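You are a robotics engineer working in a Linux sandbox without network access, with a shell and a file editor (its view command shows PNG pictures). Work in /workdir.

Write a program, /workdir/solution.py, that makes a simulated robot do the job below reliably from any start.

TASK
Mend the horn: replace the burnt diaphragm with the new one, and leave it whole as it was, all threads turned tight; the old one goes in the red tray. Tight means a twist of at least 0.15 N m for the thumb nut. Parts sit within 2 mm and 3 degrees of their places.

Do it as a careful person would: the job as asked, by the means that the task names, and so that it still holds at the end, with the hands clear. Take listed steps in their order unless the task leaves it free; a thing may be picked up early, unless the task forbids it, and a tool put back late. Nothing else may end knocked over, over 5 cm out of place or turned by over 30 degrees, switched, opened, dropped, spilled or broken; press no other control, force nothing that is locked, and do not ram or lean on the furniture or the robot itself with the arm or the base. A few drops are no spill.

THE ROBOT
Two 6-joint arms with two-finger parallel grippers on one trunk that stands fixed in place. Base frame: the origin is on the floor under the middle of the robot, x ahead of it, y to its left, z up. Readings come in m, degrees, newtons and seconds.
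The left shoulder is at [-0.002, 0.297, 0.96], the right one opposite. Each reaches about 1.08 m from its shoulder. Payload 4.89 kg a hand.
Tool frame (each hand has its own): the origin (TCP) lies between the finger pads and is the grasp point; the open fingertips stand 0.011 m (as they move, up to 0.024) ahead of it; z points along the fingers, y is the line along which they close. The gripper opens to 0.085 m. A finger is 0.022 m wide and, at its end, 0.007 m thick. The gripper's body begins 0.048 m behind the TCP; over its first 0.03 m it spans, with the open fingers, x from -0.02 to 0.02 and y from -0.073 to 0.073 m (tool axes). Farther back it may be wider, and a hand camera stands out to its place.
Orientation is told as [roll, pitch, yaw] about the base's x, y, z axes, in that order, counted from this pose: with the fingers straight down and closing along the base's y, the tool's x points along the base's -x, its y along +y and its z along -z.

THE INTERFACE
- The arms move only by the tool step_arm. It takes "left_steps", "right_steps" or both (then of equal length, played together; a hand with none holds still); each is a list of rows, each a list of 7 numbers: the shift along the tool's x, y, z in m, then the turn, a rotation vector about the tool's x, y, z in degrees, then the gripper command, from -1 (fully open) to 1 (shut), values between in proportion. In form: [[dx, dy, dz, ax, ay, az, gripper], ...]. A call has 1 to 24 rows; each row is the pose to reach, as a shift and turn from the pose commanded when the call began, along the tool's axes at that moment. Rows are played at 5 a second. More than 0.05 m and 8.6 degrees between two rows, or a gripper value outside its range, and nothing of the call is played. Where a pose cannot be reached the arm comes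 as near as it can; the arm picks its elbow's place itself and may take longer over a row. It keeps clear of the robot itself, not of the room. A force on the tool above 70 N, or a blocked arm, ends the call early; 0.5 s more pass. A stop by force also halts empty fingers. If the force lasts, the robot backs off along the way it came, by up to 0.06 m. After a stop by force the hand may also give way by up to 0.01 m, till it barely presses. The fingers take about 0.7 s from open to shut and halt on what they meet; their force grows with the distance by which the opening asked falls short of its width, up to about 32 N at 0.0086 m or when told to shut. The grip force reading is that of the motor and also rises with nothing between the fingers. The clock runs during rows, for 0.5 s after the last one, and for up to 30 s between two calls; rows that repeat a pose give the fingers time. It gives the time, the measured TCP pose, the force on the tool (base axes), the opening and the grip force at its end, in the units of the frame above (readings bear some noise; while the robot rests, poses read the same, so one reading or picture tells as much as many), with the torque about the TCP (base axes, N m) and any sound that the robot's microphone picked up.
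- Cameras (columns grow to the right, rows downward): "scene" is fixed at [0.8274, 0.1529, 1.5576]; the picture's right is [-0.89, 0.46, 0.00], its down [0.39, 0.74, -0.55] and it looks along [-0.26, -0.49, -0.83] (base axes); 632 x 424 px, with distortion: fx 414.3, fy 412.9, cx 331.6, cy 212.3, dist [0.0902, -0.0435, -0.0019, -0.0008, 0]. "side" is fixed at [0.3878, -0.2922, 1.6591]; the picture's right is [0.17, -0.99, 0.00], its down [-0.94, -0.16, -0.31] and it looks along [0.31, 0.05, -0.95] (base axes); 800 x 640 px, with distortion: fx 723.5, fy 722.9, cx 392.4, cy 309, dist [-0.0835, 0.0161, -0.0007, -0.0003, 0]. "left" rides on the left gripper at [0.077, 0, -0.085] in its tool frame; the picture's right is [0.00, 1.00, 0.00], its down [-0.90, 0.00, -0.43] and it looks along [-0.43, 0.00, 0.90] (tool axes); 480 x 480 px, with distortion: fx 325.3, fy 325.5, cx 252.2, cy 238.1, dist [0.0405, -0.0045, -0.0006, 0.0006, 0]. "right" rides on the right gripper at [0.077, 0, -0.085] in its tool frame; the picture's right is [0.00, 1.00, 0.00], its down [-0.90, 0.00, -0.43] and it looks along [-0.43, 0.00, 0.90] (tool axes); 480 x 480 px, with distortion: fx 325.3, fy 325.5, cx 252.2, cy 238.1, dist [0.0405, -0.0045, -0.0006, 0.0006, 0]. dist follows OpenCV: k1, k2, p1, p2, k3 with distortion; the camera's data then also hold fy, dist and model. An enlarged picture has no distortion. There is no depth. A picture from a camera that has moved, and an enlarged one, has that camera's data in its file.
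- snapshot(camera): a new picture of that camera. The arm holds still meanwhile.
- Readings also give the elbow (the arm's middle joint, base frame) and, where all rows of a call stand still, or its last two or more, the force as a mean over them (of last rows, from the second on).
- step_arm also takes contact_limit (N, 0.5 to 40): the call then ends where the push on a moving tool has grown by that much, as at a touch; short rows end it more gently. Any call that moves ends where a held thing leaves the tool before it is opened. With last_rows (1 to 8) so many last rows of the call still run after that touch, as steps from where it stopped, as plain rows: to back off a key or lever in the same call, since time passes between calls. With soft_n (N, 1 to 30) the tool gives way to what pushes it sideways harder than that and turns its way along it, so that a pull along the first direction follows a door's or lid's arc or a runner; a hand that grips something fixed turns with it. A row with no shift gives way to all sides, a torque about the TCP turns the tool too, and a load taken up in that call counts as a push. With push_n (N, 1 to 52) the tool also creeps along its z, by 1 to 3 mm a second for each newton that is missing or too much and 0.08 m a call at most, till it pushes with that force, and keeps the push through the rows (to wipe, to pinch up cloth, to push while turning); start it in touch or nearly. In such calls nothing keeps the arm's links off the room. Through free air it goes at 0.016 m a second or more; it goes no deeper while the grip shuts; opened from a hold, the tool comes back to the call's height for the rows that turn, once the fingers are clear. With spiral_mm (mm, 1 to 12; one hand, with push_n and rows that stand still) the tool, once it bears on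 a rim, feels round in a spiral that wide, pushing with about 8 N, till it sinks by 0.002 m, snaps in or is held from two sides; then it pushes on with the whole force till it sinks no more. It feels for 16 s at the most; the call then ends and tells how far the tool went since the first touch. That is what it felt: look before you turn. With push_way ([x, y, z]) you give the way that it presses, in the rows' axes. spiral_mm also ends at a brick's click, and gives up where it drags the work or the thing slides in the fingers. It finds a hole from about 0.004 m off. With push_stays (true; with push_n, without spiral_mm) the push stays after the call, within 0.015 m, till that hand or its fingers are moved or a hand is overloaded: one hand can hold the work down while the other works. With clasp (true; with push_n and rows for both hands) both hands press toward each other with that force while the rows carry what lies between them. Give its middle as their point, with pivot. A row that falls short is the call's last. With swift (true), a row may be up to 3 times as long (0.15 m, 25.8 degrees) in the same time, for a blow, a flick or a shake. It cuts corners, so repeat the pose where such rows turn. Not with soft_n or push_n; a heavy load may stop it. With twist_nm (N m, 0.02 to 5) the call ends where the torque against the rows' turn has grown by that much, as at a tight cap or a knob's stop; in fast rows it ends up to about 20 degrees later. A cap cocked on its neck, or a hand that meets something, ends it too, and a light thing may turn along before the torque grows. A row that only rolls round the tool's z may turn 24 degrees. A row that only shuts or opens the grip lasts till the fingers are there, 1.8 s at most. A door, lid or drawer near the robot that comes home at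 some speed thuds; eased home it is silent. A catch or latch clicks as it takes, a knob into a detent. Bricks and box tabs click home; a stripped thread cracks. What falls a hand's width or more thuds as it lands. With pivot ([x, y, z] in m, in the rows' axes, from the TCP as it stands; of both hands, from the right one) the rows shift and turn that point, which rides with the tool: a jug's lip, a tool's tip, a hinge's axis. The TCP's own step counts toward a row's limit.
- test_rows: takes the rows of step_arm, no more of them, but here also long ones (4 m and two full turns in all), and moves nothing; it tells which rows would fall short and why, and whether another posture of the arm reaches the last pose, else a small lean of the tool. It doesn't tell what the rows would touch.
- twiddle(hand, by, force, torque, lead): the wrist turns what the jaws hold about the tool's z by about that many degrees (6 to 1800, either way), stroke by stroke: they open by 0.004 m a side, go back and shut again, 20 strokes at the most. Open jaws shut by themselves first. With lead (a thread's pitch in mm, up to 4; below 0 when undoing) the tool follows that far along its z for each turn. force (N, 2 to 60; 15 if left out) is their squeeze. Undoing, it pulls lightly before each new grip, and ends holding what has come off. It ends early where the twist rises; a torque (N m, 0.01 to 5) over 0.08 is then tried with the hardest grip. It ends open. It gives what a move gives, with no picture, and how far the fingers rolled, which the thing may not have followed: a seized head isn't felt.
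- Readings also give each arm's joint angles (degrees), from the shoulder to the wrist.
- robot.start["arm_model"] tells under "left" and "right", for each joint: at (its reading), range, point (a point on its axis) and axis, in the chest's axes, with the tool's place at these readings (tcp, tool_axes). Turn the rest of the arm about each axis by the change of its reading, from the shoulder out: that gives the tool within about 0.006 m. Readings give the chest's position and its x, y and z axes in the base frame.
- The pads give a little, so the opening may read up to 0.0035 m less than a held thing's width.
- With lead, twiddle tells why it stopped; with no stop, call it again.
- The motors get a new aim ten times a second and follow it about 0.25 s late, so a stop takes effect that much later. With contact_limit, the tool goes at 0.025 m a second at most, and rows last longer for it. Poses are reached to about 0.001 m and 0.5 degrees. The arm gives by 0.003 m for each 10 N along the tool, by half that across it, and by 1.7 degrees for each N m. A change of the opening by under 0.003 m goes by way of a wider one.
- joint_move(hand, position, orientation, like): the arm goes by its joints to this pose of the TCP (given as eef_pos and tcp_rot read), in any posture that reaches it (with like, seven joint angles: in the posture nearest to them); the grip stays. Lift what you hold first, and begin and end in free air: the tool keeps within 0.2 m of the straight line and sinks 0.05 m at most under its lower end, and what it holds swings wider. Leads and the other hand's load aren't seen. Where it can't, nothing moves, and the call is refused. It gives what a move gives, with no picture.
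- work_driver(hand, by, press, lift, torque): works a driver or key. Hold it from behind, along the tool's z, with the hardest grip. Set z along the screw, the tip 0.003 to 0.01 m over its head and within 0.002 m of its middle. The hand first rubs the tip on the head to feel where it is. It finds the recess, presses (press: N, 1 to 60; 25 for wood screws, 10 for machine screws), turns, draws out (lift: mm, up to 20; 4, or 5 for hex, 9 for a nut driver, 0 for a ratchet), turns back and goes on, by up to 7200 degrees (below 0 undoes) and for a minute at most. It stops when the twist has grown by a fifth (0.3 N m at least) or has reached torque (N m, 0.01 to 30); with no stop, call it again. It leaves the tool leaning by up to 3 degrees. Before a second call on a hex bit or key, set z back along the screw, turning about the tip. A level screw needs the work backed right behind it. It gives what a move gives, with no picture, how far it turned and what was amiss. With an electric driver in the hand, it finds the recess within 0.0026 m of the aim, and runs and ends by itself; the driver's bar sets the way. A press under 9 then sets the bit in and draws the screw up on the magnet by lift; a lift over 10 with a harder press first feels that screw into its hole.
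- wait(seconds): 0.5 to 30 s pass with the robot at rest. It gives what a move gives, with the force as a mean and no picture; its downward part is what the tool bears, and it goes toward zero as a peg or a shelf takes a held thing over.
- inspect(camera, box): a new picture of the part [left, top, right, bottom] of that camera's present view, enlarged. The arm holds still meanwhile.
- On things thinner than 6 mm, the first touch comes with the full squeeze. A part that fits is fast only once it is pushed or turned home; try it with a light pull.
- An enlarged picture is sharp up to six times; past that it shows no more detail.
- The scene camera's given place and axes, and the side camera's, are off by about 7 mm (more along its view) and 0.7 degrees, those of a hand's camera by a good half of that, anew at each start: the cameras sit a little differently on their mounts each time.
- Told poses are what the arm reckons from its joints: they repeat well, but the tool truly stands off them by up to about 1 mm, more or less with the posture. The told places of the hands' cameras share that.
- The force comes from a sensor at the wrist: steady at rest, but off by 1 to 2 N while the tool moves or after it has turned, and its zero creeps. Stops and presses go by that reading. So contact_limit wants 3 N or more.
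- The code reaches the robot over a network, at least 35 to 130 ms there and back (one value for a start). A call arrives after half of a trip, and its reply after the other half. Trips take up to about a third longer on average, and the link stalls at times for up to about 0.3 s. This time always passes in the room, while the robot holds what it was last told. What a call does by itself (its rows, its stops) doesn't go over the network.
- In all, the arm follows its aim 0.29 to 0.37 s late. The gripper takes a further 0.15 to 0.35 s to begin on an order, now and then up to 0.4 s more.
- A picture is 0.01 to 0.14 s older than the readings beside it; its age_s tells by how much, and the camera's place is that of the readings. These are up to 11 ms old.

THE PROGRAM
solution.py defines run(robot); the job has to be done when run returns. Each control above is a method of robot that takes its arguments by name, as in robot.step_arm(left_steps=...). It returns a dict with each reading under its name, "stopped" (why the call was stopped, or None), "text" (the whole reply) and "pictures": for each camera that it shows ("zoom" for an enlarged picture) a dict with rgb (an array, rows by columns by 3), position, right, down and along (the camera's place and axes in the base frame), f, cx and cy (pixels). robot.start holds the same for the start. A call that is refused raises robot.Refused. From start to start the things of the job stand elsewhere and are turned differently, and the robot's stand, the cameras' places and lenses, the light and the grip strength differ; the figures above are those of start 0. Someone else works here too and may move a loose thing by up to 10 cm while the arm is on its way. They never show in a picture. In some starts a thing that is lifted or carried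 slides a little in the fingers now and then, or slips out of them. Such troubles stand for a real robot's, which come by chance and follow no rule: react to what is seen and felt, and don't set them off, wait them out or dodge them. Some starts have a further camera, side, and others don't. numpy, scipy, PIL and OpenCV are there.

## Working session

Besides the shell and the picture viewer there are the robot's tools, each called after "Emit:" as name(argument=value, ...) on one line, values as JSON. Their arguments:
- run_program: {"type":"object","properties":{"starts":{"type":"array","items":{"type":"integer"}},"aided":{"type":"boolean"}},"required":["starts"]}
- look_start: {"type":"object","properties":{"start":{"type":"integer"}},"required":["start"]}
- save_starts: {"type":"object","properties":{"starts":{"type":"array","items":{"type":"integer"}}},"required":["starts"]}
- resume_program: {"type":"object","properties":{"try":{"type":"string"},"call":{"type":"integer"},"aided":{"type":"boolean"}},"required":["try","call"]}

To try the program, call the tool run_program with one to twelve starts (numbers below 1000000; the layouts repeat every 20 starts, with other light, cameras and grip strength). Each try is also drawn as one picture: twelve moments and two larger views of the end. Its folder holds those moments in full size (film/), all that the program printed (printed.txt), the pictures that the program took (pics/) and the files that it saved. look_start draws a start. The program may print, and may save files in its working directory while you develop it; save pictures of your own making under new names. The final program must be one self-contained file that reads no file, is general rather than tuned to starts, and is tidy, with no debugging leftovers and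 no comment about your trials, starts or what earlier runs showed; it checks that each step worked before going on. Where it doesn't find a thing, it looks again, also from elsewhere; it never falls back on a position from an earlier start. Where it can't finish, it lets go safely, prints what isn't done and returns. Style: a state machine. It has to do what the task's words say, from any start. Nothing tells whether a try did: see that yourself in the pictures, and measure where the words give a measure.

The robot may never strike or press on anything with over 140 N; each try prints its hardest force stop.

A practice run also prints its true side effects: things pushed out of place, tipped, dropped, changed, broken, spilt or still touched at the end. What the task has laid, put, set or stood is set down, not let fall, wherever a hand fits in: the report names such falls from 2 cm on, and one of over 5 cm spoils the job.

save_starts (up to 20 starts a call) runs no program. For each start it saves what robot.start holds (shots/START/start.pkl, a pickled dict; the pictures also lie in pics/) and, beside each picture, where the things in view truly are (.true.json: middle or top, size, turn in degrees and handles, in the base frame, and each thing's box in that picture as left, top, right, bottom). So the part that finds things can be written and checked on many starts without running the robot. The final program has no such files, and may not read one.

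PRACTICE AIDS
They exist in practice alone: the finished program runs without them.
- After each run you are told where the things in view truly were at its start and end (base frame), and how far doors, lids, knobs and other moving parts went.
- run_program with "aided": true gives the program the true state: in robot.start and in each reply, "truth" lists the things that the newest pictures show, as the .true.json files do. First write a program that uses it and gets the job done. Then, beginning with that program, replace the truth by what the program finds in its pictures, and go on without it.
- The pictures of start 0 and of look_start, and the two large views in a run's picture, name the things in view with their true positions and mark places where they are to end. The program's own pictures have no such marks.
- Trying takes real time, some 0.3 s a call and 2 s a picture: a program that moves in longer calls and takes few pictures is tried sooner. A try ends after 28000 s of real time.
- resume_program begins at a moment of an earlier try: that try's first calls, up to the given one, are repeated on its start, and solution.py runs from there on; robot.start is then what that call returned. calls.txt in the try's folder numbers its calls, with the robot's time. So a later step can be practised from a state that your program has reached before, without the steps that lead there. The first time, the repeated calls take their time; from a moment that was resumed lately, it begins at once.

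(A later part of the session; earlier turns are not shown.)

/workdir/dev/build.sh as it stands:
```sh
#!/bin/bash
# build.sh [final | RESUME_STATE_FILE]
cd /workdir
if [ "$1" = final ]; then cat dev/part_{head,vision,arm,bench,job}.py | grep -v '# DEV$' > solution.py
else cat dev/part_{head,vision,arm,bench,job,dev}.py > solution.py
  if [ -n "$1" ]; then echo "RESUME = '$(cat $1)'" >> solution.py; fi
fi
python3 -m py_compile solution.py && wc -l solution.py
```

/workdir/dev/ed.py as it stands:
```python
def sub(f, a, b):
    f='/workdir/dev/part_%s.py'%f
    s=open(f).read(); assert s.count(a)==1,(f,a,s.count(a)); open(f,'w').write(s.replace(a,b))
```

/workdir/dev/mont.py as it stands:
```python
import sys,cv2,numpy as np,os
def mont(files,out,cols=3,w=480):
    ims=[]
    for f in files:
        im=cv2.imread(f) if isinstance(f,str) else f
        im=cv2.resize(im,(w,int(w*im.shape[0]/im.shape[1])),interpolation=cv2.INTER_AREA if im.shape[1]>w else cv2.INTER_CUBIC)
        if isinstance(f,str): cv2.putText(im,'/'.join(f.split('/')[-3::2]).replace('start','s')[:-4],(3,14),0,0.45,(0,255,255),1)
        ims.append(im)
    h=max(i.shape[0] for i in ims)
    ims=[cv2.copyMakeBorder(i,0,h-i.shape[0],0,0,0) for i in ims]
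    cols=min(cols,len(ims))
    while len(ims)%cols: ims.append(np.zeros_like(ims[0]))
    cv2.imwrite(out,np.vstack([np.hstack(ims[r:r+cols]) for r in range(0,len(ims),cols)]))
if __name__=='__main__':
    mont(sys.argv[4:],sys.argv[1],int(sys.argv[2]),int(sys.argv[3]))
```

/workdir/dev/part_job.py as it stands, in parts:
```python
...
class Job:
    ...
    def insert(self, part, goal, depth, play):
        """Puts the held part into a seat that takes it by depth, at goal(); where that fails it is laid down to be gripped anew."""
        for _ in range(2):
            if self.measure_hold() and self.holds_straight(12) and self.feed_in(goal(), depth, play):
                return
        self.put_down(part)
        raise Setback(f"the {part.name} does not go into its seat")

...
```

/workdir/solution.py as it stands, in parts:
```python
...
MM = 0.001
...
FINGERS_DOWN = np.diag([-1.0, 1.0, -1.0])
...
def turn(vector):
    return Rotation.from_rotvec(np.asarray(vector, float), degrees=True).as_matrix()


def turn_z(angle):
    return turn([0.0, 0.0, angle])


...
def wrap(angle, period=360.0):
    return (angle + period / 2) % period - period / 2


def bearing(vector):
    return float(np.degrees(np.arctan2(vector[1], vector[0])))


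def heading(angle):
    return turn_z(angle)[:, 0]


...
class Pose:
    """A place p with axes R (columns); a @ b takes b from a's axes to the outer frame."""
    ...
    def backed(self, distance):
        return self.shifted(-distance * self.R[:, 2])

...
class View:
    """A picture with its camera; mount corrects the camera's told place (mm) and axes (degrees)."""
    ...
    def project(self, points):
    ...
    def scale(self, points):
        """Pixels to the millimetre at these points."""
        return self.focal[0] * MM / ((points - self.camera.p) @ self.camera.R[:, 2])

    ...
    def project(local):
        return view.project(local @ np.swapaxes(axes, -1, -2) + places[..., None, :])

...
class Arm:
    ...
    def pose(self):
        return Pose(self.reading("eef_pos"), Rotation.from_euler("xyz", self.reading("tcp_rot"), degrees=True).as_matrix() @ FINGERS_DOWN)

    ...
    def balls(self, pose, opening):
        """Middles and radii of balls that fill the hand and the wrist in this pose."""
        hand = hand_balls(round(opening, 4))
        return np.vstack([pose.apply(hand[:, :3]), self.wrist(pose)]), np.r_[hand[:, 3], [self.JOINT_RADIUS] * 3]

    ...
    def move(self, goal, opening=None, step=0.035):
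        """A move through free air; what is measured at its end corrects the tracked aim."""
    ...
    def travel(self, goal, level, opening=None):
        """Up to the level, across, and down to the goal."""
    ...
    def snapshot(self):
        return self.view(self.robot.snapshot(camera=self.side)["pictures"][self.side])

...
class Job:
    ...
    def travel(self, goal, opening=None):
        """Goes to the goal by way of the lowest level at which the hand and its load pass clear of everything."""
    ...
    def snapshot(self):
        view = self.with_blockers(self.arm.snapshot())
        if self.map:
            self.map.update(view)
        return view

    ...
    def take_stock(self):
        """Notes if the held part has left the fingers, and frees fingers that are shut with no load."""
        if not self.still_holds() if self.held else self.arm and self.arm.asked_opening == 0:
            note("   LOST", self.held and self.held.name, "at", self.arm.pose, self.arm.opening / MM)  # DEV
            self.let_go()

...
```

Emit:
resume_program(try="019_start22", call=249, aided=true)

```text
start 22: the program ran to its end; ended at 1013 s after 271 calls; force stops 0; side effects: none; picture: runs/021_start22/film.png
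truly, at the start (base frame, m): horn driver middle [0.626, 0.324, 0.76], turned -93.0 degrees; new diaphragm middle [0.884, 0.356, 0.729], turned -54.0 degrees; back cover middle [0.626, 0.324, 0.794], turned -93.0 degrees; thumb nut middle [0.628, 0.366, 0.803], turned -93.0 degrees; thumb nut middle [0.624, 0.282, 0.803], turned -93.0 degrees; tray top [0.832, 0.22, 0.724], turned -28.0 degrees; electric cross screwdriver middle [0.391, 0.694, 0.879], turned 45.0 degrees; way bar (green end pushed in: it drives in; red: o middle [0.394, 0.69, 0.828], slid to 0.005 (shut -0.005, open 0.005); cross screwdriver middle [0.45, 0.754, 0.821], turned 45.0 degrees; electric cross screwdriver shaft middle [0.391, 0.694, 0.775], turned to 0.0 degrees (shut 0.0, open 360.0); tool block middle [0.421, 0.725, 0.755], turned 45.0 degrees; dome tweeter middle [0.28, 0.721, 0.734], turned -45.0 degrees; screw block middle [0.187, 0.697, 0.73], turned -45.0 degrees
truly, at the end (base frame, m): horn driver middle [0.626, 0.324, 0.76], turned -93.0 degrees; new diaphragm middle [0.626, 0.324, 0.787], turned -170.0 degrees; back cover middle [0.626, 0.323, 0.794], turned 87.0 degrees; thumb nut middle [0.628, 0.366, 0.803], turned 157.0 degrees; thumb nut middle [0.624, 0.282, 0.803], turned -72.0 degrees; burnt diaphragm middle [0.832, 0.219, 0.733], turned -128.0 degrees; tray top [0.832, 0.22, 0.724], turned -28.0 degrees; sanding disc middle [0.605, -0.662, 0.94], turned to 0.0 degrees (shut 0.0, open 360.0); red tray middle [0.832, 0.22, 0.732], turned -28.0 degrees; leaflet middle [0.952, 0.507, 0.853], turned -45.0 degrees; sander switch middle [0.548, -0.657, 0.815], turned to -12.0 degrees (shut -12.0, open 12.0)
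truly, parts that move: way bar (green end pushed in: it drives in; red: o slides from -5 (shut) to 5 (open) mm: 5 at the start, 5 to 5 on the way, 5 at the end; electric cross screwdriver shaft turns from 0 (shut) to 360 (open) degrees: 0 at the start, 0 to 0 on the way, 0 at the end; sanding disc turns from 0 (shut) to 360 (open) degrees: 0 at the start, 0 to 0 on the way, 0 at the end; sander switch turns from -12 (shut) to 12 (open) degrees: -12 at the start, -12 to -12 on the way, -12 at the end
While trying to start the second nut: stopped in row 1 (left hand): the held thing left the tool; the commande
The horn is mended.
```

```bash
cd /workdir && grep -vE "REPLY" runs/021_start22/log.txt | cut -c1-200 | head -90; dev/build.sh runs/019_start21/state_0322.txt
```

```text
== 11 seat the new diaphragm t=500.4 calls=249
   LOST new diaphragm at (626.2 323.9 836.5|-0.1 -0.1 y86.9) 0.00 
   LOCATE new diaphragm at [627. 324. 805.] 0.06 -> middle [627.  323.  787.1] tilt 180 dir 114 match 0.00 #1 TRUE [([0.627, 0.323, 0.787], 180, -16.0)]
   support [0.61 0.61 0.68] 0.6137308 1.0 
   grip new diaphragm (627.0 323.0 796.6|0.2 0.1 y81.0) cost 245.02 (633.6 318.2 810.6|26.6 36.5 y-36.0) in hand (-4.2 -0.0 15.6|0.0 -45.0 y-117.1) 46.00 
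   lay new diaphragm cost 183.17 (761.2 370.9 751.3|-37.0 -25.6 y-55.3) -> (769.2 359.4 743.2|74.0 51.3 y-172.3) 
   touch 0.30 xy off [ 0.3 -0.2] [0.2, 0.3, 0.9] 
   LOCATE new diaphragm at [798. 366. 740.] 0.03 -> middle [797.1 366.8 742.4] tilt 90 dir -54 match 0.00 #2 TRUE [([0.796, 0.367, 0.743], 90, 35.0)]
   support [0.35 0.4  0.4 ] 0.39742726 0.061329115 
   grip new diaphragm (791.5 374.5 742.4|-72.6 -53.1 y64.5) cost 132.89 (805.1 355.9 755.4|36.3 26.6 y-53.8) in hand (7.1 0.0 25.5|-0.0 45.0 y118.3) 46.00 
   LEVEL 0.20 0.01 
   lay new diaphragm cost 27.00 (742.0 464.3 745.1|11.2 -43.6 y14.4) -> (754.6 467.6 722.1|0.0 0.0 y-103.8) 
   touch -0.30 xy off [ 0. -0.] [0.1, 0.4, 0.6] 
   measure new diaphragm (755.0 467.5 720.5|0.0 -0.0 y-103.8) 0.87 #3
   grip new diaphragm (755.0 467.5 720.5|0.0 -0.0 y-103.8) cost 14.69 (748.0 466.6 749.0|0.0 -0.0 y7.6) in hand (-7.0 0.0 28.4|0.0 0.0 y111.4) 46.00 
   measure new diaphragm (755.1 467.2 720.4|0.0 -0.0 y-103.8) 0.99 #4
   grip new diaphragm (755.1 467.2 720.4|0.0 -0.0 y-103.8) cost 14.69 (748.2 466.3 748.9|0.0 -0.0 y7.5) in hand (-7.0 0.0 28.4|0.0 0.0 y111.3) 46.00 
   horn (626.5 323.5 720.3|-0.0 -0.0 y-92.9) 0.93 0.88 #5
   hold new diaphragm expected (-7.0 0.0 28.4|0.0 0.0 y111.3) tight (-6.2 -0.1 28.6|0.0 0.0 y111.3) 0.93 free (-6.3 -0.1 28.7|-0.1 -0.0 y111.3) 0.93 
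       #6
   touch 0.10 xy off [0.4 0.2] [0.1, 0.2, 0.5] 
   measure new diaphragm (626.9 323.9 778.1|-0.0 -0.0 y-92.9) 1.00 #7
== 12 seat the cover t=640.3 calls=323
   grip back cover (587.5 500.0 720.3|0.0 0.0 y0.0) cost 0.74 (587.5 500.0 747.1|0.0 0.0 y15.0) in hand (0.0 0.0 26.8|0.0 0.0 y15.0) 56.00 
   measure back cover (587.6 500.5 720.6|0.0 -0.0 y23.2) 0.99 #8
   grip back cover (587.6 500.5 720.6|0.0 -0.0 y23.2) cost 0.07 (587.6 500.5 747.4|0.0 -0.0 y23.2) in hand (0.0 0.0 26.8|0.0 0.0 y-0.0) 56.00 
   horn (626.8 323.6 720.1|-0.0 -0.0 y-92.7) 1.00 1.00 #9
   hold back cover expected (0.0 0.0 26.8|0.0 0.0 y-0.0) tight (0.3 0.3 26.8|0.0 -0.0 y0.1) 0.96 free (0.3 0.3 26.9|0.1 -0.1 y0.1) 0.96 
       #10
   touch 0.40 xy off [-0.2 -0.4] [0.4, -0.1, 0.5] 
   horn (626.8 322.9 720.2|-0.0 -0.0 y-92.8) 0.97 0.97 #11
== 13 start the first nut t=673.3 calls=342
   grip thumb nut 1 (482.3 391.4 720.2|0.0 0.0 y79.9) cost 0.55 (482.3 391.4 763.8|0.0 0.0 y8.1) in hand (-0.0 0.0 43.5|0.0 0.0 y-71.8) 23.40 
   measure thumb nut 1 (482.5 391.7 720.3|0.0 0.0 y79.9) 0.93 #12
   grip thumb nut 1 (482.5 391.7 720.3|0.0 0.0 y79.9) cost 0.48 (482.5 391.7 763.8|0.0 0.0 y18.5) in hand (-0.0 -0.0 43.5|0.0 0.0 y-61.4) 23.40 
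   horn (626.8 323.5 720.1|-0.0 -0.0 y-92.8) 0.88 0.86 #13
   stud [ 0.1   0.05 -0.  ] 0.77 
   hold thumb nut 1 expected (-0.0 -0.0 43.5|0.0 0.0 y-61.4) tight (0.7 -0.3 43.7|0.0 0.0 y-61.4) 0.95 free (0.2 -0.3 44.4|0.0 0.2 y-61.4) 0.95 
       #14
   touch -0.00 xy off [0.2 0.4] [-0.2, -0.4, -0.3] 
== 14 tighten the first nut t=710.5 calls=362
   LEVEL 0.20 0.01 
   nut on stud (624.8 281.6 792.6|-0.0 -0.0 y-92.8) 0.93 off seat [0.12 0.01 5.33] #15
   twists [-0.    0.01  0.   -0.    0.01  0.03  0.  ] roll -148.00 [0.   0.   0.   0.01 0.01 0.01 0.02 0.02 0.04 0.04 0.05 0.05 0.11 0.13
 0.17 0.19 0.24 0.3 ] 
   nut on stud (624.7 281.6 787.2|-0.0 -0.0 y-92.8) 0.92 off seat [ 0.04  0.   -0.03] #16
== 15 start the second nut t=802.8 calls=409
   grip thumb nut 2 (696.1 198.9 720.3|0.0 0.0 y0.0) cost 109.67 (700.4 197.7 763.2|3.9 14.5 y-15.0) in hand (-6.7 0.0 42.6|0.0 -15.0 y-15.0) 23.40 
   measure thumb nut 2 (695.7 199.1 720.3|0.0 0.0 y0.0) 0.91 #17
   grip thumb nut 2 (695.7 199.1 720.3|0.0 0.0 y0.0) cost 109.12 (700.2 198.4 763.2|2.5 14.8 y-9.4) in hand (-6.7 0.0 42.6|-0.0 -15.0 y-9.4) 23.40 
   lay thumb nut 2 cost 9.00 (490.8 465.3 763.2|-5.9 13.8 y23.1) -> (486.6 463.5 720.3|0.0 0.0 y32.5) 
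While trying to start the second nut: stopped in row 1 (left hand): the held thing left the tool; the commanded pose is now the measured one
== 15 start the second nut t=827.5 calls=423
   LOST thumb nut 2 at (490.7 464.7 880.8|-5.9 14.0 y23.3) 0.00 
   LOCATE thumb nut 2 at [513. 477. 740.] 0.03 -> middle [506.6 474.1 730.1] tilt 77 dir 35 match 0.00 #18 TRUE [([0.506, 0.475, 0.73], 75, 120.0), ([0.624, 0.282, 0.803], 0, -72.0)]
   support [0.55 0.4  0.43] 0.43091443 0.92758083 
   grip thumb nut 2 (493.8 465.2 726.5|-44.0 63.2 y32.7) cost 138.83 (519.3 482.9 750.3|-22.6 32.4 y34.9) in hand (8.8 -0.0 38.1|0.0 37.5 y2.1) 23.40 
   lay thumb nut 2 cost 27.09 (766.5 342.4 755.9|-25.0 -27.9 y-41.9) -> (778.6 331.6 720.3|0.0 0.0 y-44.0) 
   touch 0.10 xy off [ 0.1 -0.1] [0.7, -0.2, 0.8] 
   measure thumb nut 2 (778.9 330.6 720.4|0.0 0.0 y-44.0) 0.92 #19
   grip thumb nut 2 (778.9 330.6 720.4|0.0 0.0 y-44.0) cost 0.23 (778.9 330.6 763.9|0.0 0.0 y0.7) in hand (-0.0 0.0 43.5|0.0 0.0 y44.7) 23.40 
   measure thumb nut 2 (779.0 330.7 720.4|0.0 0.0 y-44.0) 0.91 #20
   grip thumb nut 2 (779.0 330.7 720.4|0.0 0.0 y-44.0) cost 0.66 (779.0 330.7 763.9|0.0 0.0 y9.6) in hand (-0.0 0.0 43.5|0.0 0.0 y53.6) 23.40 
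   horn (626.6 323.3 720.0|-0.0 -0.0 y-93.0) 0.88 0.83 #21
   stud [-0.19  0.26  0.  ] 0.83 
   hold thumb nut 2 expected (-0.0 0.0 43.5|0.0 0.0 y53.6) tight (1.3 0.1 43.5|0.0 0.0 y53.6) 0.95 free (1.3 0.1 43.5|0.1 -0.0 y53.6) 0.95 
       #22
   touch -0.40 xy off [-0.   0.1] [0.0, -0.2, 0.5] 
== 16 tighten the second nut t=913.4 calls=469
   nut on stud (628.4 365.4 792.4|-0.0 -0.0 y-93.0) 0.93 off seat [-0.44  0.16  5.18] #23
   twists [-0.02 -0.01 -0.01 -0.01 -0.01 -0.01 -0.01] roll -140.00 [-0.    0.    0.    0.01  0.01  0.02  0.02  0.02  0.03  0.03  0.03  0.04
  0.21  0.22  0.28  0.32] 
   nut on stud (628.5 365.3 787.3|-0.0 -0.0 y-93.0) 0.88 off seat [-0.29  0.07  0.04] #24
== 17 check the tray t=1002.8 calls=513
   tray (832.8 219.5 720.3|0.0 0.0 y-28.6) 
   measure burnt diaphragm (832.8 219.5 724.2|0.0 0.0 y-4.7) 0.99 #25
== 18 look the horn over t=1008.3 calls=517
   horn (627.0 323.7 720.4|-0.0 -0.0 y-92.8) 0.81 0.87 #26
The horn is mended.
1889 solution.py
```

Emit:
resume_program(try="019_start21", call=322, aided=true)

```text
start 21: the program ran to its end; ended at 900 s after 117 calls; force stops 0; side effects: none; picture: runs/022_start21/film.png
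truly, at the start (base frame, m): horn driver middle [0.82, -0.279, 0.76], turned -109.0 degrees; new diaphragm middle [0.685, -0.032, 0.729], turned -143.0 degrees; back cover middle [0.82, -0.279, 0.794], turned -109.0 degrees; thumb nut middle [0.833, -0.239, 0.803], turned -109.0 degrees; thumb nut middle [0.806, -0.319, 0.803], turned -109.0 degrees; tray top [0.855, -0.476, 0.724], turned -77.0 degrees; electric cross screwdriver middle [0.767, 0.214, 0.879], turned 0.0 degrees; way bar (green end pushed in: it drives in; red: o middle [0.767, 0.209, 0.828], slid to 0.005 (shut -0.005, open 0.005); electric cross screwdriver shaft middle [0.767, 0.215, 0.775], turned to 0.0 degrees (shut 0.0, open 360.0); cross screwdriver middle [0.851, 0.215, 0.821], turned 0.0 degrees; woofer screw middle [0.625, 0.309, 0.742], turned -90.0 degrees; tool block middle [0.81, 0.215, 0.755], turned 0.0 degrees; woofer screw middle [0.625, 0.343, 0.742], turned -90.0 degrees; dome tweeter middle [0.708, 0.312, 0.734], turned -90.0 degrees; screw block middle [0.625, 0.36, 0.73], turned -90.0 degrees; woofer screw middle [0.625, 0.377, 0.742], turned -90.0 degrees
truly, at the end (base frame, m): horn driver middle [0.82, -0.279, 0.76], turned -109.0 degrees; new diaphragm middle [0.819, -0.279, 0.787], turned -89.0 degrees; back cover middle [0.82, -0.279, 0.794], turned 70.0 degrees; thumb nut middle [0.833, -0.239, 0.803], turned -6.0 degrees; thumb nut middle [0.806, -0.319, 0.803], turned 73.0 degrees; burnt diaphragm middle [0.855, -0.476, 0.733], turned 167.0 degrees; tray top [0.855, -0.476, 0.724], turned -77.0 degrees; leaflet middle [1.057, -0.258, 0.853], turned -88.0 degrees; red tray middle [0.855, -0.476, 0.732], turned -77.0 degrees
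truly, parts that move: way bar (green end pushed in: it drives in; red: o slides from -5 (shut) to 5 (open) mm: 5 at the start, 5 to 5 on the way, 5 at the end; electric cross screwdriver shaft turns from 0 (shut) to 360 (open) degrees: 0 at the start, 0 to 0 on the way, 0 at the end
While trying to start the second nut: the fingers met something beside the thumb nut 2
The horn is mended.
```

```bash
cd /workdir && grep -vE "REPLY" runs/022_start21/log.txt | cut -c1-900 | head -24; ls runs/022_start21/pics | head -40
```

```text
== 15 start the second nut t=653.6 calls=322
   LOST thumb nut 2 at (805.2 -318.5 876.6|0.0 -0.2 y156.0) 0.00 
   LOCATE thumb nut 2 at [ 819. -279.  804.] 0.06 -> middle [ 834.9 -236.2  799.5] tilt 5 dir -25 match 0.00 #1 TRUE [([0.834, -0.239, 0.803], 0, -6.0), ([0.713, -0.371, 0.73], 75, -108.0)]
   support [0.   0.02 0.16] 0.018159898 -4.6154344e-08 
   LOCATE thumb nut 2 at [ 718. -369.  739.] 0.03 -> middle [ 711.4 -370.7  729.6] tilt 73 dir 27 match 0.00 #2 TRUE [([0.834, -0.239, 0.803], 0, -6.0), ([0.713, -0.371, 0.73], 75, -108.0)]
   support [0.35 0.51 0.53] 0.51444745 0.895528 
   grip thumb nut 2 (697.7 -377.6 724.9|-32.9 65.3 y32.4) cost 127.58 (727.3 -362.6 747.9|-12.7 25.1 y26.8) in hand (18.4 0.0 35.9|0.0 45.0 y-5.6) 23.40 
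   MET [ 0.39612886 -0.46328104 -4.73699763] t: 703.5 | left_eef_pos: [0.4004, 0.4199, 1.1499] | left_tcp_rot: [0.0, 0.0, 0.0] | left_ft_force: [0.0, 0.4, 0.5] | left_ft_torque: [-0.05, 0.01, -0.04] | left_grip_width: 0.0852 | left_finger_force: 0.0 | left_joint angles: [-23.2, -24.5, 0.0, 107.9, 83.3, 90.0, -23.2] | left_elbow: [-0.0989, 0.3439, 1.3467] | right_eef_pos: [0.7292, -0.3622, 0.7523] | right_tcp_rot: [0.4, 28.0, 27.2] | right_ft_force: [-1.4, -1.3, 0.8] | right_ft_torque: [0.13, -0.08, -0.04] | right_grip_width: 0.038 | right_finger_force: 0.0 | right_joint angles: [-1.9, 53.6, 0.0, 67.8, 96.3, 102.9, -26.1] | right_elbow: [0.4021, -0.424, 1.2121] | right joints allow a turn about the tool's z of: [200.0, -150.0] | chest p 
While trying to start the second nut: the fingers met something beside the thumb nut 2
== 15 start the second nut t=704.9 calls=344
   LOCATE thumb nut 2 at [ 719. -370.  739.] 0.03 -> middle [ 711.4 -370.6  729.3] tilt 73 dir 26 match 0.00 #3 TRUE [([0.834, -0.239, 0.803], 0, -6.0), ([0.713, -0.371, 0.73], 75, -108.0)]
   support [0.51 0.5  0.35] 0.5037129 0.8914731 
   grip thumb nut 2 (697.6 -377.2 724.7|-31.6 65.9 y32.4) cost 185.91 (726.8 -368.7 753.1|5.9 18.0 y-148.3) in hand (-22.5 0.0 35.0|0.0 -60.0 y-171.8) 23.40 
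   lay thumb nut 2 cost 41.84 (668.8 -295.0 756.5|51.2 31.2 y-58.6) -> (658.9 -278.7 719.5|0.0 0.0 y113.1) 
   touch 0.10 xy off [0.4 0.1] [0.1, 0.1, 0.8] 
   measure thumb nut 2 (659.7 -279.9 719.6|0.0 0.0 y113.3) 0.96 #4
   grip thumb nut 2 (659.7 -279.9 719.6|0.0 0.0 y113.3) cost 0.08 (659.7 -279.9 763.1|0.0 0.0 y2.0) in hand (0.0 -0.0 43.5|0.0 0.0 y-111.2) 23.40 
   measure thumb nut 2 (659.4 -280.0 719.6|0.0 0.0 y113.3) 0.89 #5
   grip thumb nut 2 (659.4 -280.0 719.6|0.0 0.0 y113.3) cost 0.72 (659.4 -280.0 763.1|0.0 0.0 y-6.0) in hand (0.0 -0.0 43.5|0.0 0.0 y-119.2) 23.40 
   horn (819.0 -278.7 719.5|-0.0 0.0 y70.6) 0.72 0.89 #6
   stud [-0.03  0.01 -0.  ] 0.74 
   hold thumb nut 2 expected (0.0 -0.0 43.5|0.0 0.0 y-119.2) tight (-1.1 0.3 43.5|0.0 0.0 y-119.2) 0.96 free (-1.0 0.3 43.3|-0.0 0.1 y-119.2) 0.98 
       #7
   touch -0.50 xy off [-0.1  0.1] [0.5, 0.6, 0.6] 
372_zoom.json
372_zoom.png
374_zoom.json
374_zoom.png
376_zoom.json
376_zoom.png
378_right.json
378_right.png
380_zoom.json
380_zoom.png
382_zoom.json
382_zoom.png
384_zoom.json
384_zoom.png
385_right.json
385_right.png
394_right.json
394_right.png
396_zoom.json
396_zoom.png
398_zoom.json
398_zoom.png
400_zoom.json
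400_zoom.png
401_right.json
401_right.png
411_right.json
411_right.png
419_zoom.json
419_zoom.png
423_zoom.json
423_zoom.png
432_zoom.json
432_zoom.png
433_zoom.json
433_zoom.png
442_zoom.json
442_zoom.png
483_zoom.json
483_zoom.png
```

```bash
cd /workdir && cat > dev/exp3.py <<'E'

def experiment(job, states, index):
    arm = job.arm
    g = Pose([0.7292,-0.3622,0.7523], Rotation.from_euler("xyz",[0.4,28.0,27.2],degrees=True).as_matrix() @ FINGERS_DOWN)
    job.take_stock()
    job.travel(g.backed(0.045), 0.0374)
    def shots(tag):
        for cam in ("scene","side"):
            if cam not in job.robot.start["pictures"]: continue
            v = View(job.robot.snapshot(camera=cam)["pictures"][cam])
            c = v.project(arm.pose.backed(0.07).p); h = 0.5*230*float(v.scale(arm.pose.p))
            H,W = v.rgb.shape[:2]
            box=[int(max(0,c[0]-h)),int(max(0,c[1]-h)),int(min(W,c[0]+h)),int(min(H,c[1]+h))]
            z = View(job.robot.inspect(camera=cam, box=box)["pictures"]["zoom"])
            im = z.rgb[...,::-1].astype(np.uint8).copy(); im=np.clip(im*1.6,0,255).astype(np.uint8); raw=im.copy()
            m,r = arm.balls(arm.pose, arm.opening)
            for p,rr in zip(m,r):
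                if rr>0.008: cv2.circle(im, tuple(int(a) for a in z.project(p)), int(rr/MM*float(z.scale(p))), (0,0,255), 1)
            cv2.imwrite("hand_%s_%s.png"%(tag,cam), np.hstack([raw,im]))
    arm.move(g.backed(0.004)); shots("a")
    arm.move(g.backed(0.045))
    v = View(job.robot.snapshot(camera="scene")["pictures"]["scene"])
    for k,(yaw) in enumerate((0,90)):
        p = np.array([0.68,-0.15,0.98]); d = v.camera.p-p
        b = bearing(d)
        job.travel(Pose(p, turn(heading(b+90)*-30) @ turn_z(wrap(b+yaw,180)) @ FINGERS_DOWN)); shots("b%d"%k)
    return job, states, len(states)
E
dev/build.sh runs/019_start21/state_0322.txt; cat dev/exp3.py >> solution.py
```

```text
1889 solution.py
```

Emit:
resume_program(try="019_start21", call=322)

```text
start 21: the program ran to its end; ended at 678 s after 23 calls; force stops 0; side effects: none; picture: runs/023_start21/film.png
truly, at the start (base frame, m): horn driver middle [0.82, -0.279, 0.76], turned -109.0 degrees; new diaphragm middle [0.685, -0.032, 0.729], turned -143.0 degrees; back cover middle [0.82, -0.279, 0.794], turned -109.0 degrees; thumb nut middle [0.833, -0.239, 0.803], turned -109.0 degrees; thumb nut middle [0.806, -0.319, 0.803], turned -109.0 degrees; tray top [0.855, -0.476, 0.724], turned -77.0 degrees; electric cross screwdriver middle [0.767, 0.214, 0.879], turned 0.0 degrees; way bar (green end pushed in: it drives in; red: o middle [0.767, 0.209, 0.828], slid to 0.005 (shut -0.005, open 0.005); electric cross screwdriver shaft middle [0.767, 0.215, 0.775], turned to 0.0 degrees (shut 0.0, open 360.0); cross screwdriver middle [0.851, 0.215, 0.821], turned 0.0 degrees; woofer screw middle [0.625, 0.309, 0.742], turned -90.0 degrees; tool block middle [0.81, 0.215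, 0.755], turned 0.0 degrees; woofer screw middle [0.625, 0.343, 0.742], turned -90.0 degrees; dome tweeter middle [0.708, 0.312, 0.734], turned -90.0 degrees; screw block middle [0.625, 0.36, 0.73], turned -90.0 degrees; woofer screw middle [0.625, 0.377, 0.742], turned -90.0 degrees
truly, at the end (base frame, m): horn driver middle [0.82, -0.279, 0.76], turned -109.0 degrees; back cover middle [0.82, -0.279, 0.794], turned 71.0 degrees; thumb nut middle [0.834, -0.239, 0.803], turned -6.0 degrees; thumb nut middle [0.713, -0.371, 0.73], turned -108.0 degrees; burnt diaphragm middle [0.855, -0.476, 0.733], turned 167.0 degrees; tray top [0.855, -0.476, 0.724], turned -77.0 degrees; electric cross screwdriver middle [0.767, 0.214, 0.879], turned 0.0 degrees; way bar (green end pushed in: it drives in; red: o middle [0.767, 0.209, 0.828], slid to 0.005 (shut -0.005, open 0.005); cross screwdriver middle [0.851, 0.215, 0.821], turned 0.0 degrees
truly, parts that move: way bar (green end pushed in: it drives in; red: o slides from -5 (shut) to 5 (open) mm: 5 at the start, 5 to 5 on the way, 5 at the end; electric cross screwdriver shaft turns from 0 (shut) to 360 (open) degrees: 0 at the start, 0 to 0 on the way, 0 at the end
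The horn is mended.
```

```bash
cd /workdir && ls runs/023_start21/hand*; python3 dev/mont.py pics/m.png 1 1300 runs/023_start21/hand_*scene.png
```

```text
runs/023_start21/hand_a_scene.png
runs/023_start21/hand_a_side.png
runs/023_start21/hand_b0_scene.png
runs/023_start21/hand_b0_side.png
runs/023_start21/hand_b1_scene.png
runs/023_start21/hand_b1_side.png
```

View /workdir/pics/m.png

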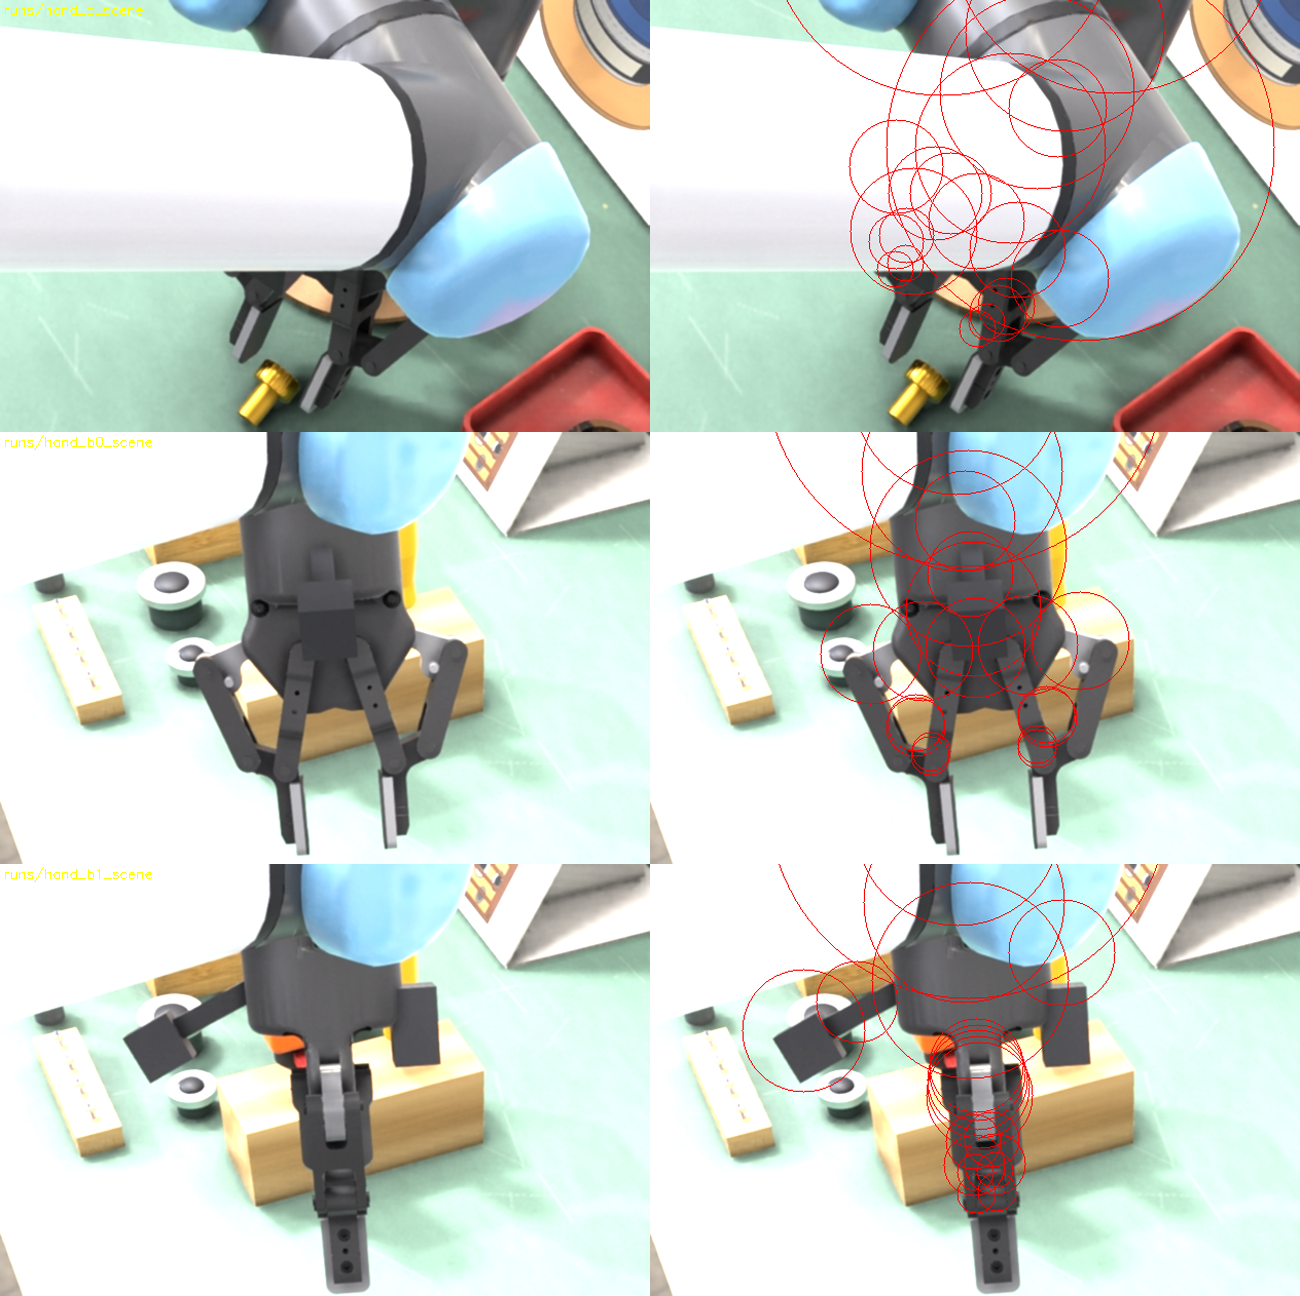

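```bash
cd /workdir && python3 dev/mont.py pics/m.png 1 1300 runs/023_start21/hand_*side.png
```

```text
(no output)
```

View /workdir/pics/m.png

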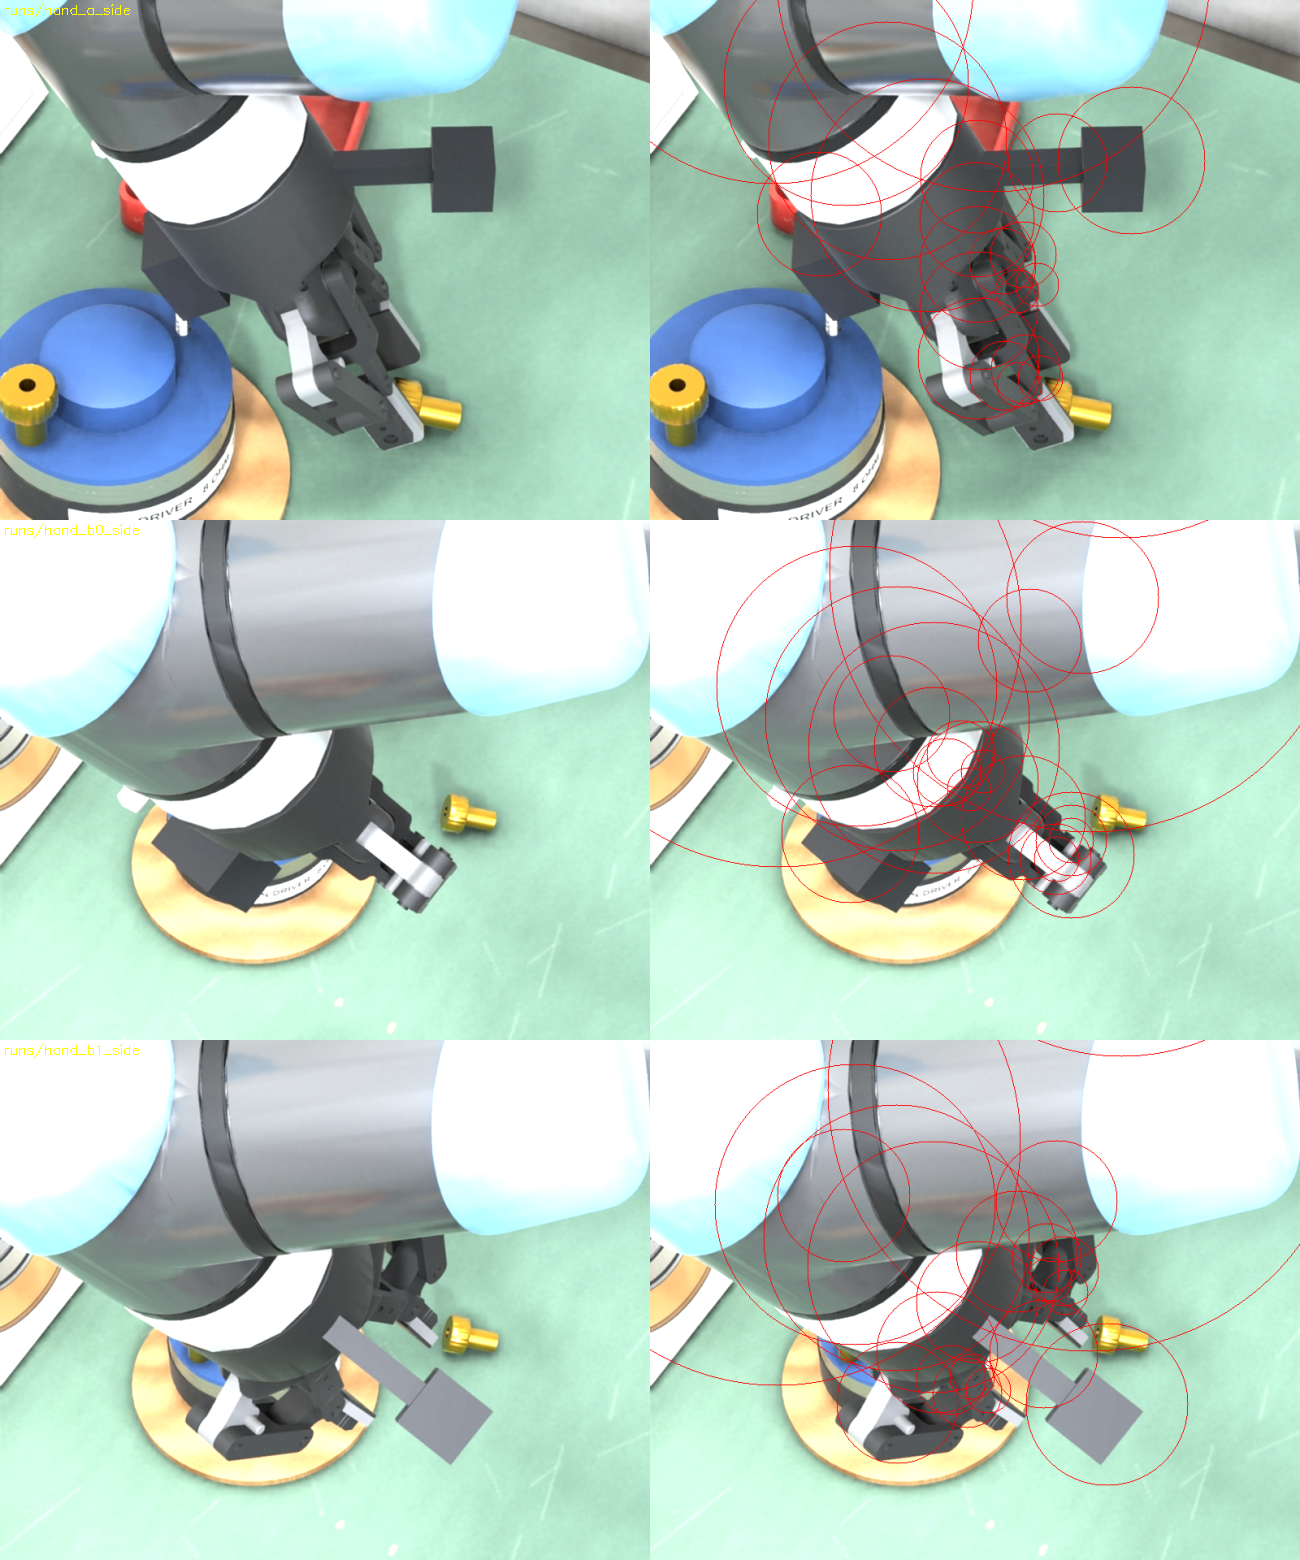

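```bash
cd /workdir && python3 - <<'E'
import sys; sys.path.insert(0,'/workdir/dev')
from ed import sub
sub('arm','''for y, back, radius in ((8, 40, 10), (14, 55, 15))]''','''for y, back, radius in ((8, 40, 10), (14, 55, 15), (19, 49, 14))]''')
sub('arm','''    fittings = [(-45, 0, -125, 26), (55, 0, -108, 20), (82, 0, -96, 30)]
''','''    fittings = [(-45, y, z, 19) for y in (-11, 11) for z in (-82, -103)] + [(55, 0, -105, 20), (80, 0, -92, 29)]
''')
E
python3 dev/t11.py; python3 dev/t7.py | grep -v "s$" | tail -42
```

```text
0 horn ok True tray ('0', '(658.0 -492.0 752.4|0.0 0.0 y-19.0)') look lean 0 new ('0', 'lean 0')
1 horn ok True tray ('41', '(860.3 -454.3 752.4|0.0 0.0 y-26.6)') look lean 0 new ('114', 'lean 22')
2 horn ok True tray ('0', '(832.0 220.0 752.4|0.0 0.0 y-5.4)') look lean 0 new ('110', 'lean 15')
3 horn ok True tray ('0', '(705.0 -427.0 752.4|0.0 0.0 y-12.0)') look lean 0 new ('1', 'lean 0')
4 horn ok True tray ('0', '(694.0 205.0 752.4|0.0 0.0 y-7.8)') look lean 0 new ('36', 'lean 0')
5 horn ok True tray ('0', '(797.0 -442.0 752.4|0.0 0.0 y-11.6)') look lean 0 new ('0', 'lean 0')
6 horn ok True tray ('0', '(753.0 -470.0 752.4|0.0 0.0 y-14.6)') look lean 0 new ('0', 'lean 0')
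7 horn ok True tray ('0', '(700.0 -442.0 752.4|0.0 0.0 y-13.4)') look lean 0 new ('0', 'lean 0')
8 horn ok True tray ('57', '(702.6 -535.5 755.2|-7.4 -1.1 y-81.6)') look lean 0 new ('0', 'lean 0')
9 horn ok True tray ('144', '(977.7 65.1 759.1|-5.3 -21.9 y-13.7)') look lean 20 new ('1', 'lean 0')
10 horn ok True tray ('0', '(702.0 -490.0 752.4|0.0 0.0 y-17.6)') look lean 0 new ('1', 'lean 0')
11 horn ok True tray ('0', '(692.0 -422.0 752.4|0.0 0.0 y-11.8)') look lean 0 new ('1', 'lean 0')
12 horn ok True tray ('0', '(710.0 -504.0 752.4|0.0 0.0 y-18.5)') look lean 0 new ('1', 'lean 0')
13 horn ok True tray ('0', '(861.0 -498.0 752.4|0.0 0.0 y-14.6)') look lean 0 new ('1', 'lean 0')
14 horn ok True tray ('0', '(720.0 -381.0 752.4|0.0 0.0 y-7.7)') look lean 0 new ('110', 'lean 15')
15 horn ok True tray ('22', '(652.8 -517.8 752.4|0.0 0.0 y-21.6)') look lean 0 new ('122', 'lean 22')
16 horn ok True tray ('0', '(670.0 -502.0 752.4|0.0 0.0 y-19.6)') look lean 0 new ('1', 'lean 0')
17 horn ok True tray ('0', '(850.0 -502.0 752.4|0.0 0.0 y-15.1)') look lean 0 new ('0', 'lean 0')
18 horn ok True tray ('0', '(929.0 -422.0 752.4|0.0 0.0 y-8.5)') look lean 2 new ('36', 'lean 0')
19 horn ok True tray ('0', '(633.0 -483.0 752.4|0.0 0.0 y-19.0)') look lean 0 new ('0', 'lean 0')
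 [ 0.744 -0.358  0.72 ]
 [ 0.636 -0.018  0.72 ]]
stand
  grip cost 0 (550.0 -300.0 763.5|0.0 0.0 y0.0) lean 0 w 0.0234 straight True
lying
  grip cost 204 (569.9 -283.3 749.5|0.0 0.0 y40.0) lean 0 w 0.0234 straight False
  place cost 150 (577.4 -94.5 749.3|0.0 0.0 y20.2) lean 0 tilt 90 [ 0.553 -0.104  0.732]
  grip cost 141 (584.4 -92.0 749.1|-15.5 42.2 y20.2) lean 45 w 0.0234 straight False
  place cost 27 (551.7 -104.0 753.4|15.5 -42.2 y20.2) lean 45 tilt 0 [ 0.568 -0.098  0.72 ]
  grip cost 0 (568.0 -98.0 763.5|0.0 0.0 y18.9) lean 0 w 0.0234 straight True
lying far
  grip cost 250 (838.9 -114.3 746.6|-5.2 -29.5 y-10.0) lean 30 w 0.032 straight False
  place cost 152 (567.2 -98.3 748.7|1.1 -2.9 y20.2) lean 3 tilt 90 [ 0.562 -0.083  0.732]
  grip cost 190 (570.2 -119.2 751.6|46.7 4.6 y-63.6) lean 47 w 0.0234 straight False
  place cost 27 (548.7 -105.1 756.6|15.5 -42.2 y20.2) lean 45 tilt 0 [ 0.568 -0.098  0.72 ]
  grip cost 0 (568.0 -98.0 763.5|0.0 0.0 y20.7) lean 0 w 0.0234 straight True
upside
  grip cost 267 (560.3 -302.7 746.5|11.6 43.5 y-15.0) lean 45 w 0.0234 straight False
  place cost 177 (558.1 -101.6 746.6|15.5 -42.2 y20.2) lean 45 tilt 90 [ 0.553 -0.104  0.736]
  grip cost 127 (589.0 -90.3 748.3|-15.5 42.2 y20.2) lean 45 w 0.0234 straight False
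  place cost 27 (556.4 -102.3 758.4|15.5 -42.2 y20.2) lean 45 tilt 0 [ 0.568 -0.098  0.72 ]
  grip cost 0 (568.0 -98.0 763.5|0.0 0.0 y24.7) lean 0 w 0.0234 straight True
lying at horn
  grip cost 178 (600.0 -178.8 751.0|-52.5 0.0 y90.0) lean 52 w 0.0234 straight False
  place cost 22 (550.2 -104.6 759.2|12.9 -35.2 y20.2) lean 38 tilt 0 [ 0.568 -0.098  0.72 ]
  grip cost 0 (568.0 -98.0 763.5|0.0 0.0 y22.8) lean 0 w 0.0234 straight True
dia upside
  grip cost 228 (562.6 -303.4 748.0|11.6 43.5 y-15.0) lean 45 w 0.046 straight False
  place cost 182 (568.2 -327.7 756.0|-34.7 -28.7 y-50.4) lean 45 tilt 90 [ 0.574 -0.335  0.743]
  grip cost 131 (588.6 -352.4 756.0|34.7 28.7 y-50.4) lean 45 w 0.046 straight False
  place cost 30 (569.4 -334.4 744.9|-26.1 -36.7 y-35.4) lean 45 tilt 0 [ 0.58  -0.342  0.722]
  grip cost 0 (580.0 -342.0 750.3|0.0 0.0 y-4.9) lean 0 w 0.046 straight True
dia edge
  grip cost 201 (559.8 -298.3 761.4|0.0 0.0 y10.0) lean 0 w 0.046 straight False
  place cost 150 (580.5 -342.0 761.4|0.0 0.0 y-5.4) lean 0 tilt 90 [ 0.571 -0.341  0.743]
  grip cost 177 (587.7 -351.8 758.6|27.7 44.3 y7.2) lean 52 w 0.046 straight False
  place cost 30 (565.3 -331.6 744.9|-26.1 -36.7 y-35.4) lean 45 tilt 0 [ 0.58  -0.342  0.727]
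  grip cost 1 (580.0 -342.0 755.2|0.0 0.0 y1.1) lean 0 w 0.046 straight True
cover
  grip cost 0 (520.0 -300.0 746.8|0.0 0.0 y0.0) lean 0 w 0.056 straight True
cover upside
  NO GRIP
```

```bash
cd /workdir && dev/build.sh && mkdir -p dev/old3 && cp dev/part_*.py dev/old3/
```

```text
1888 solution.py
```

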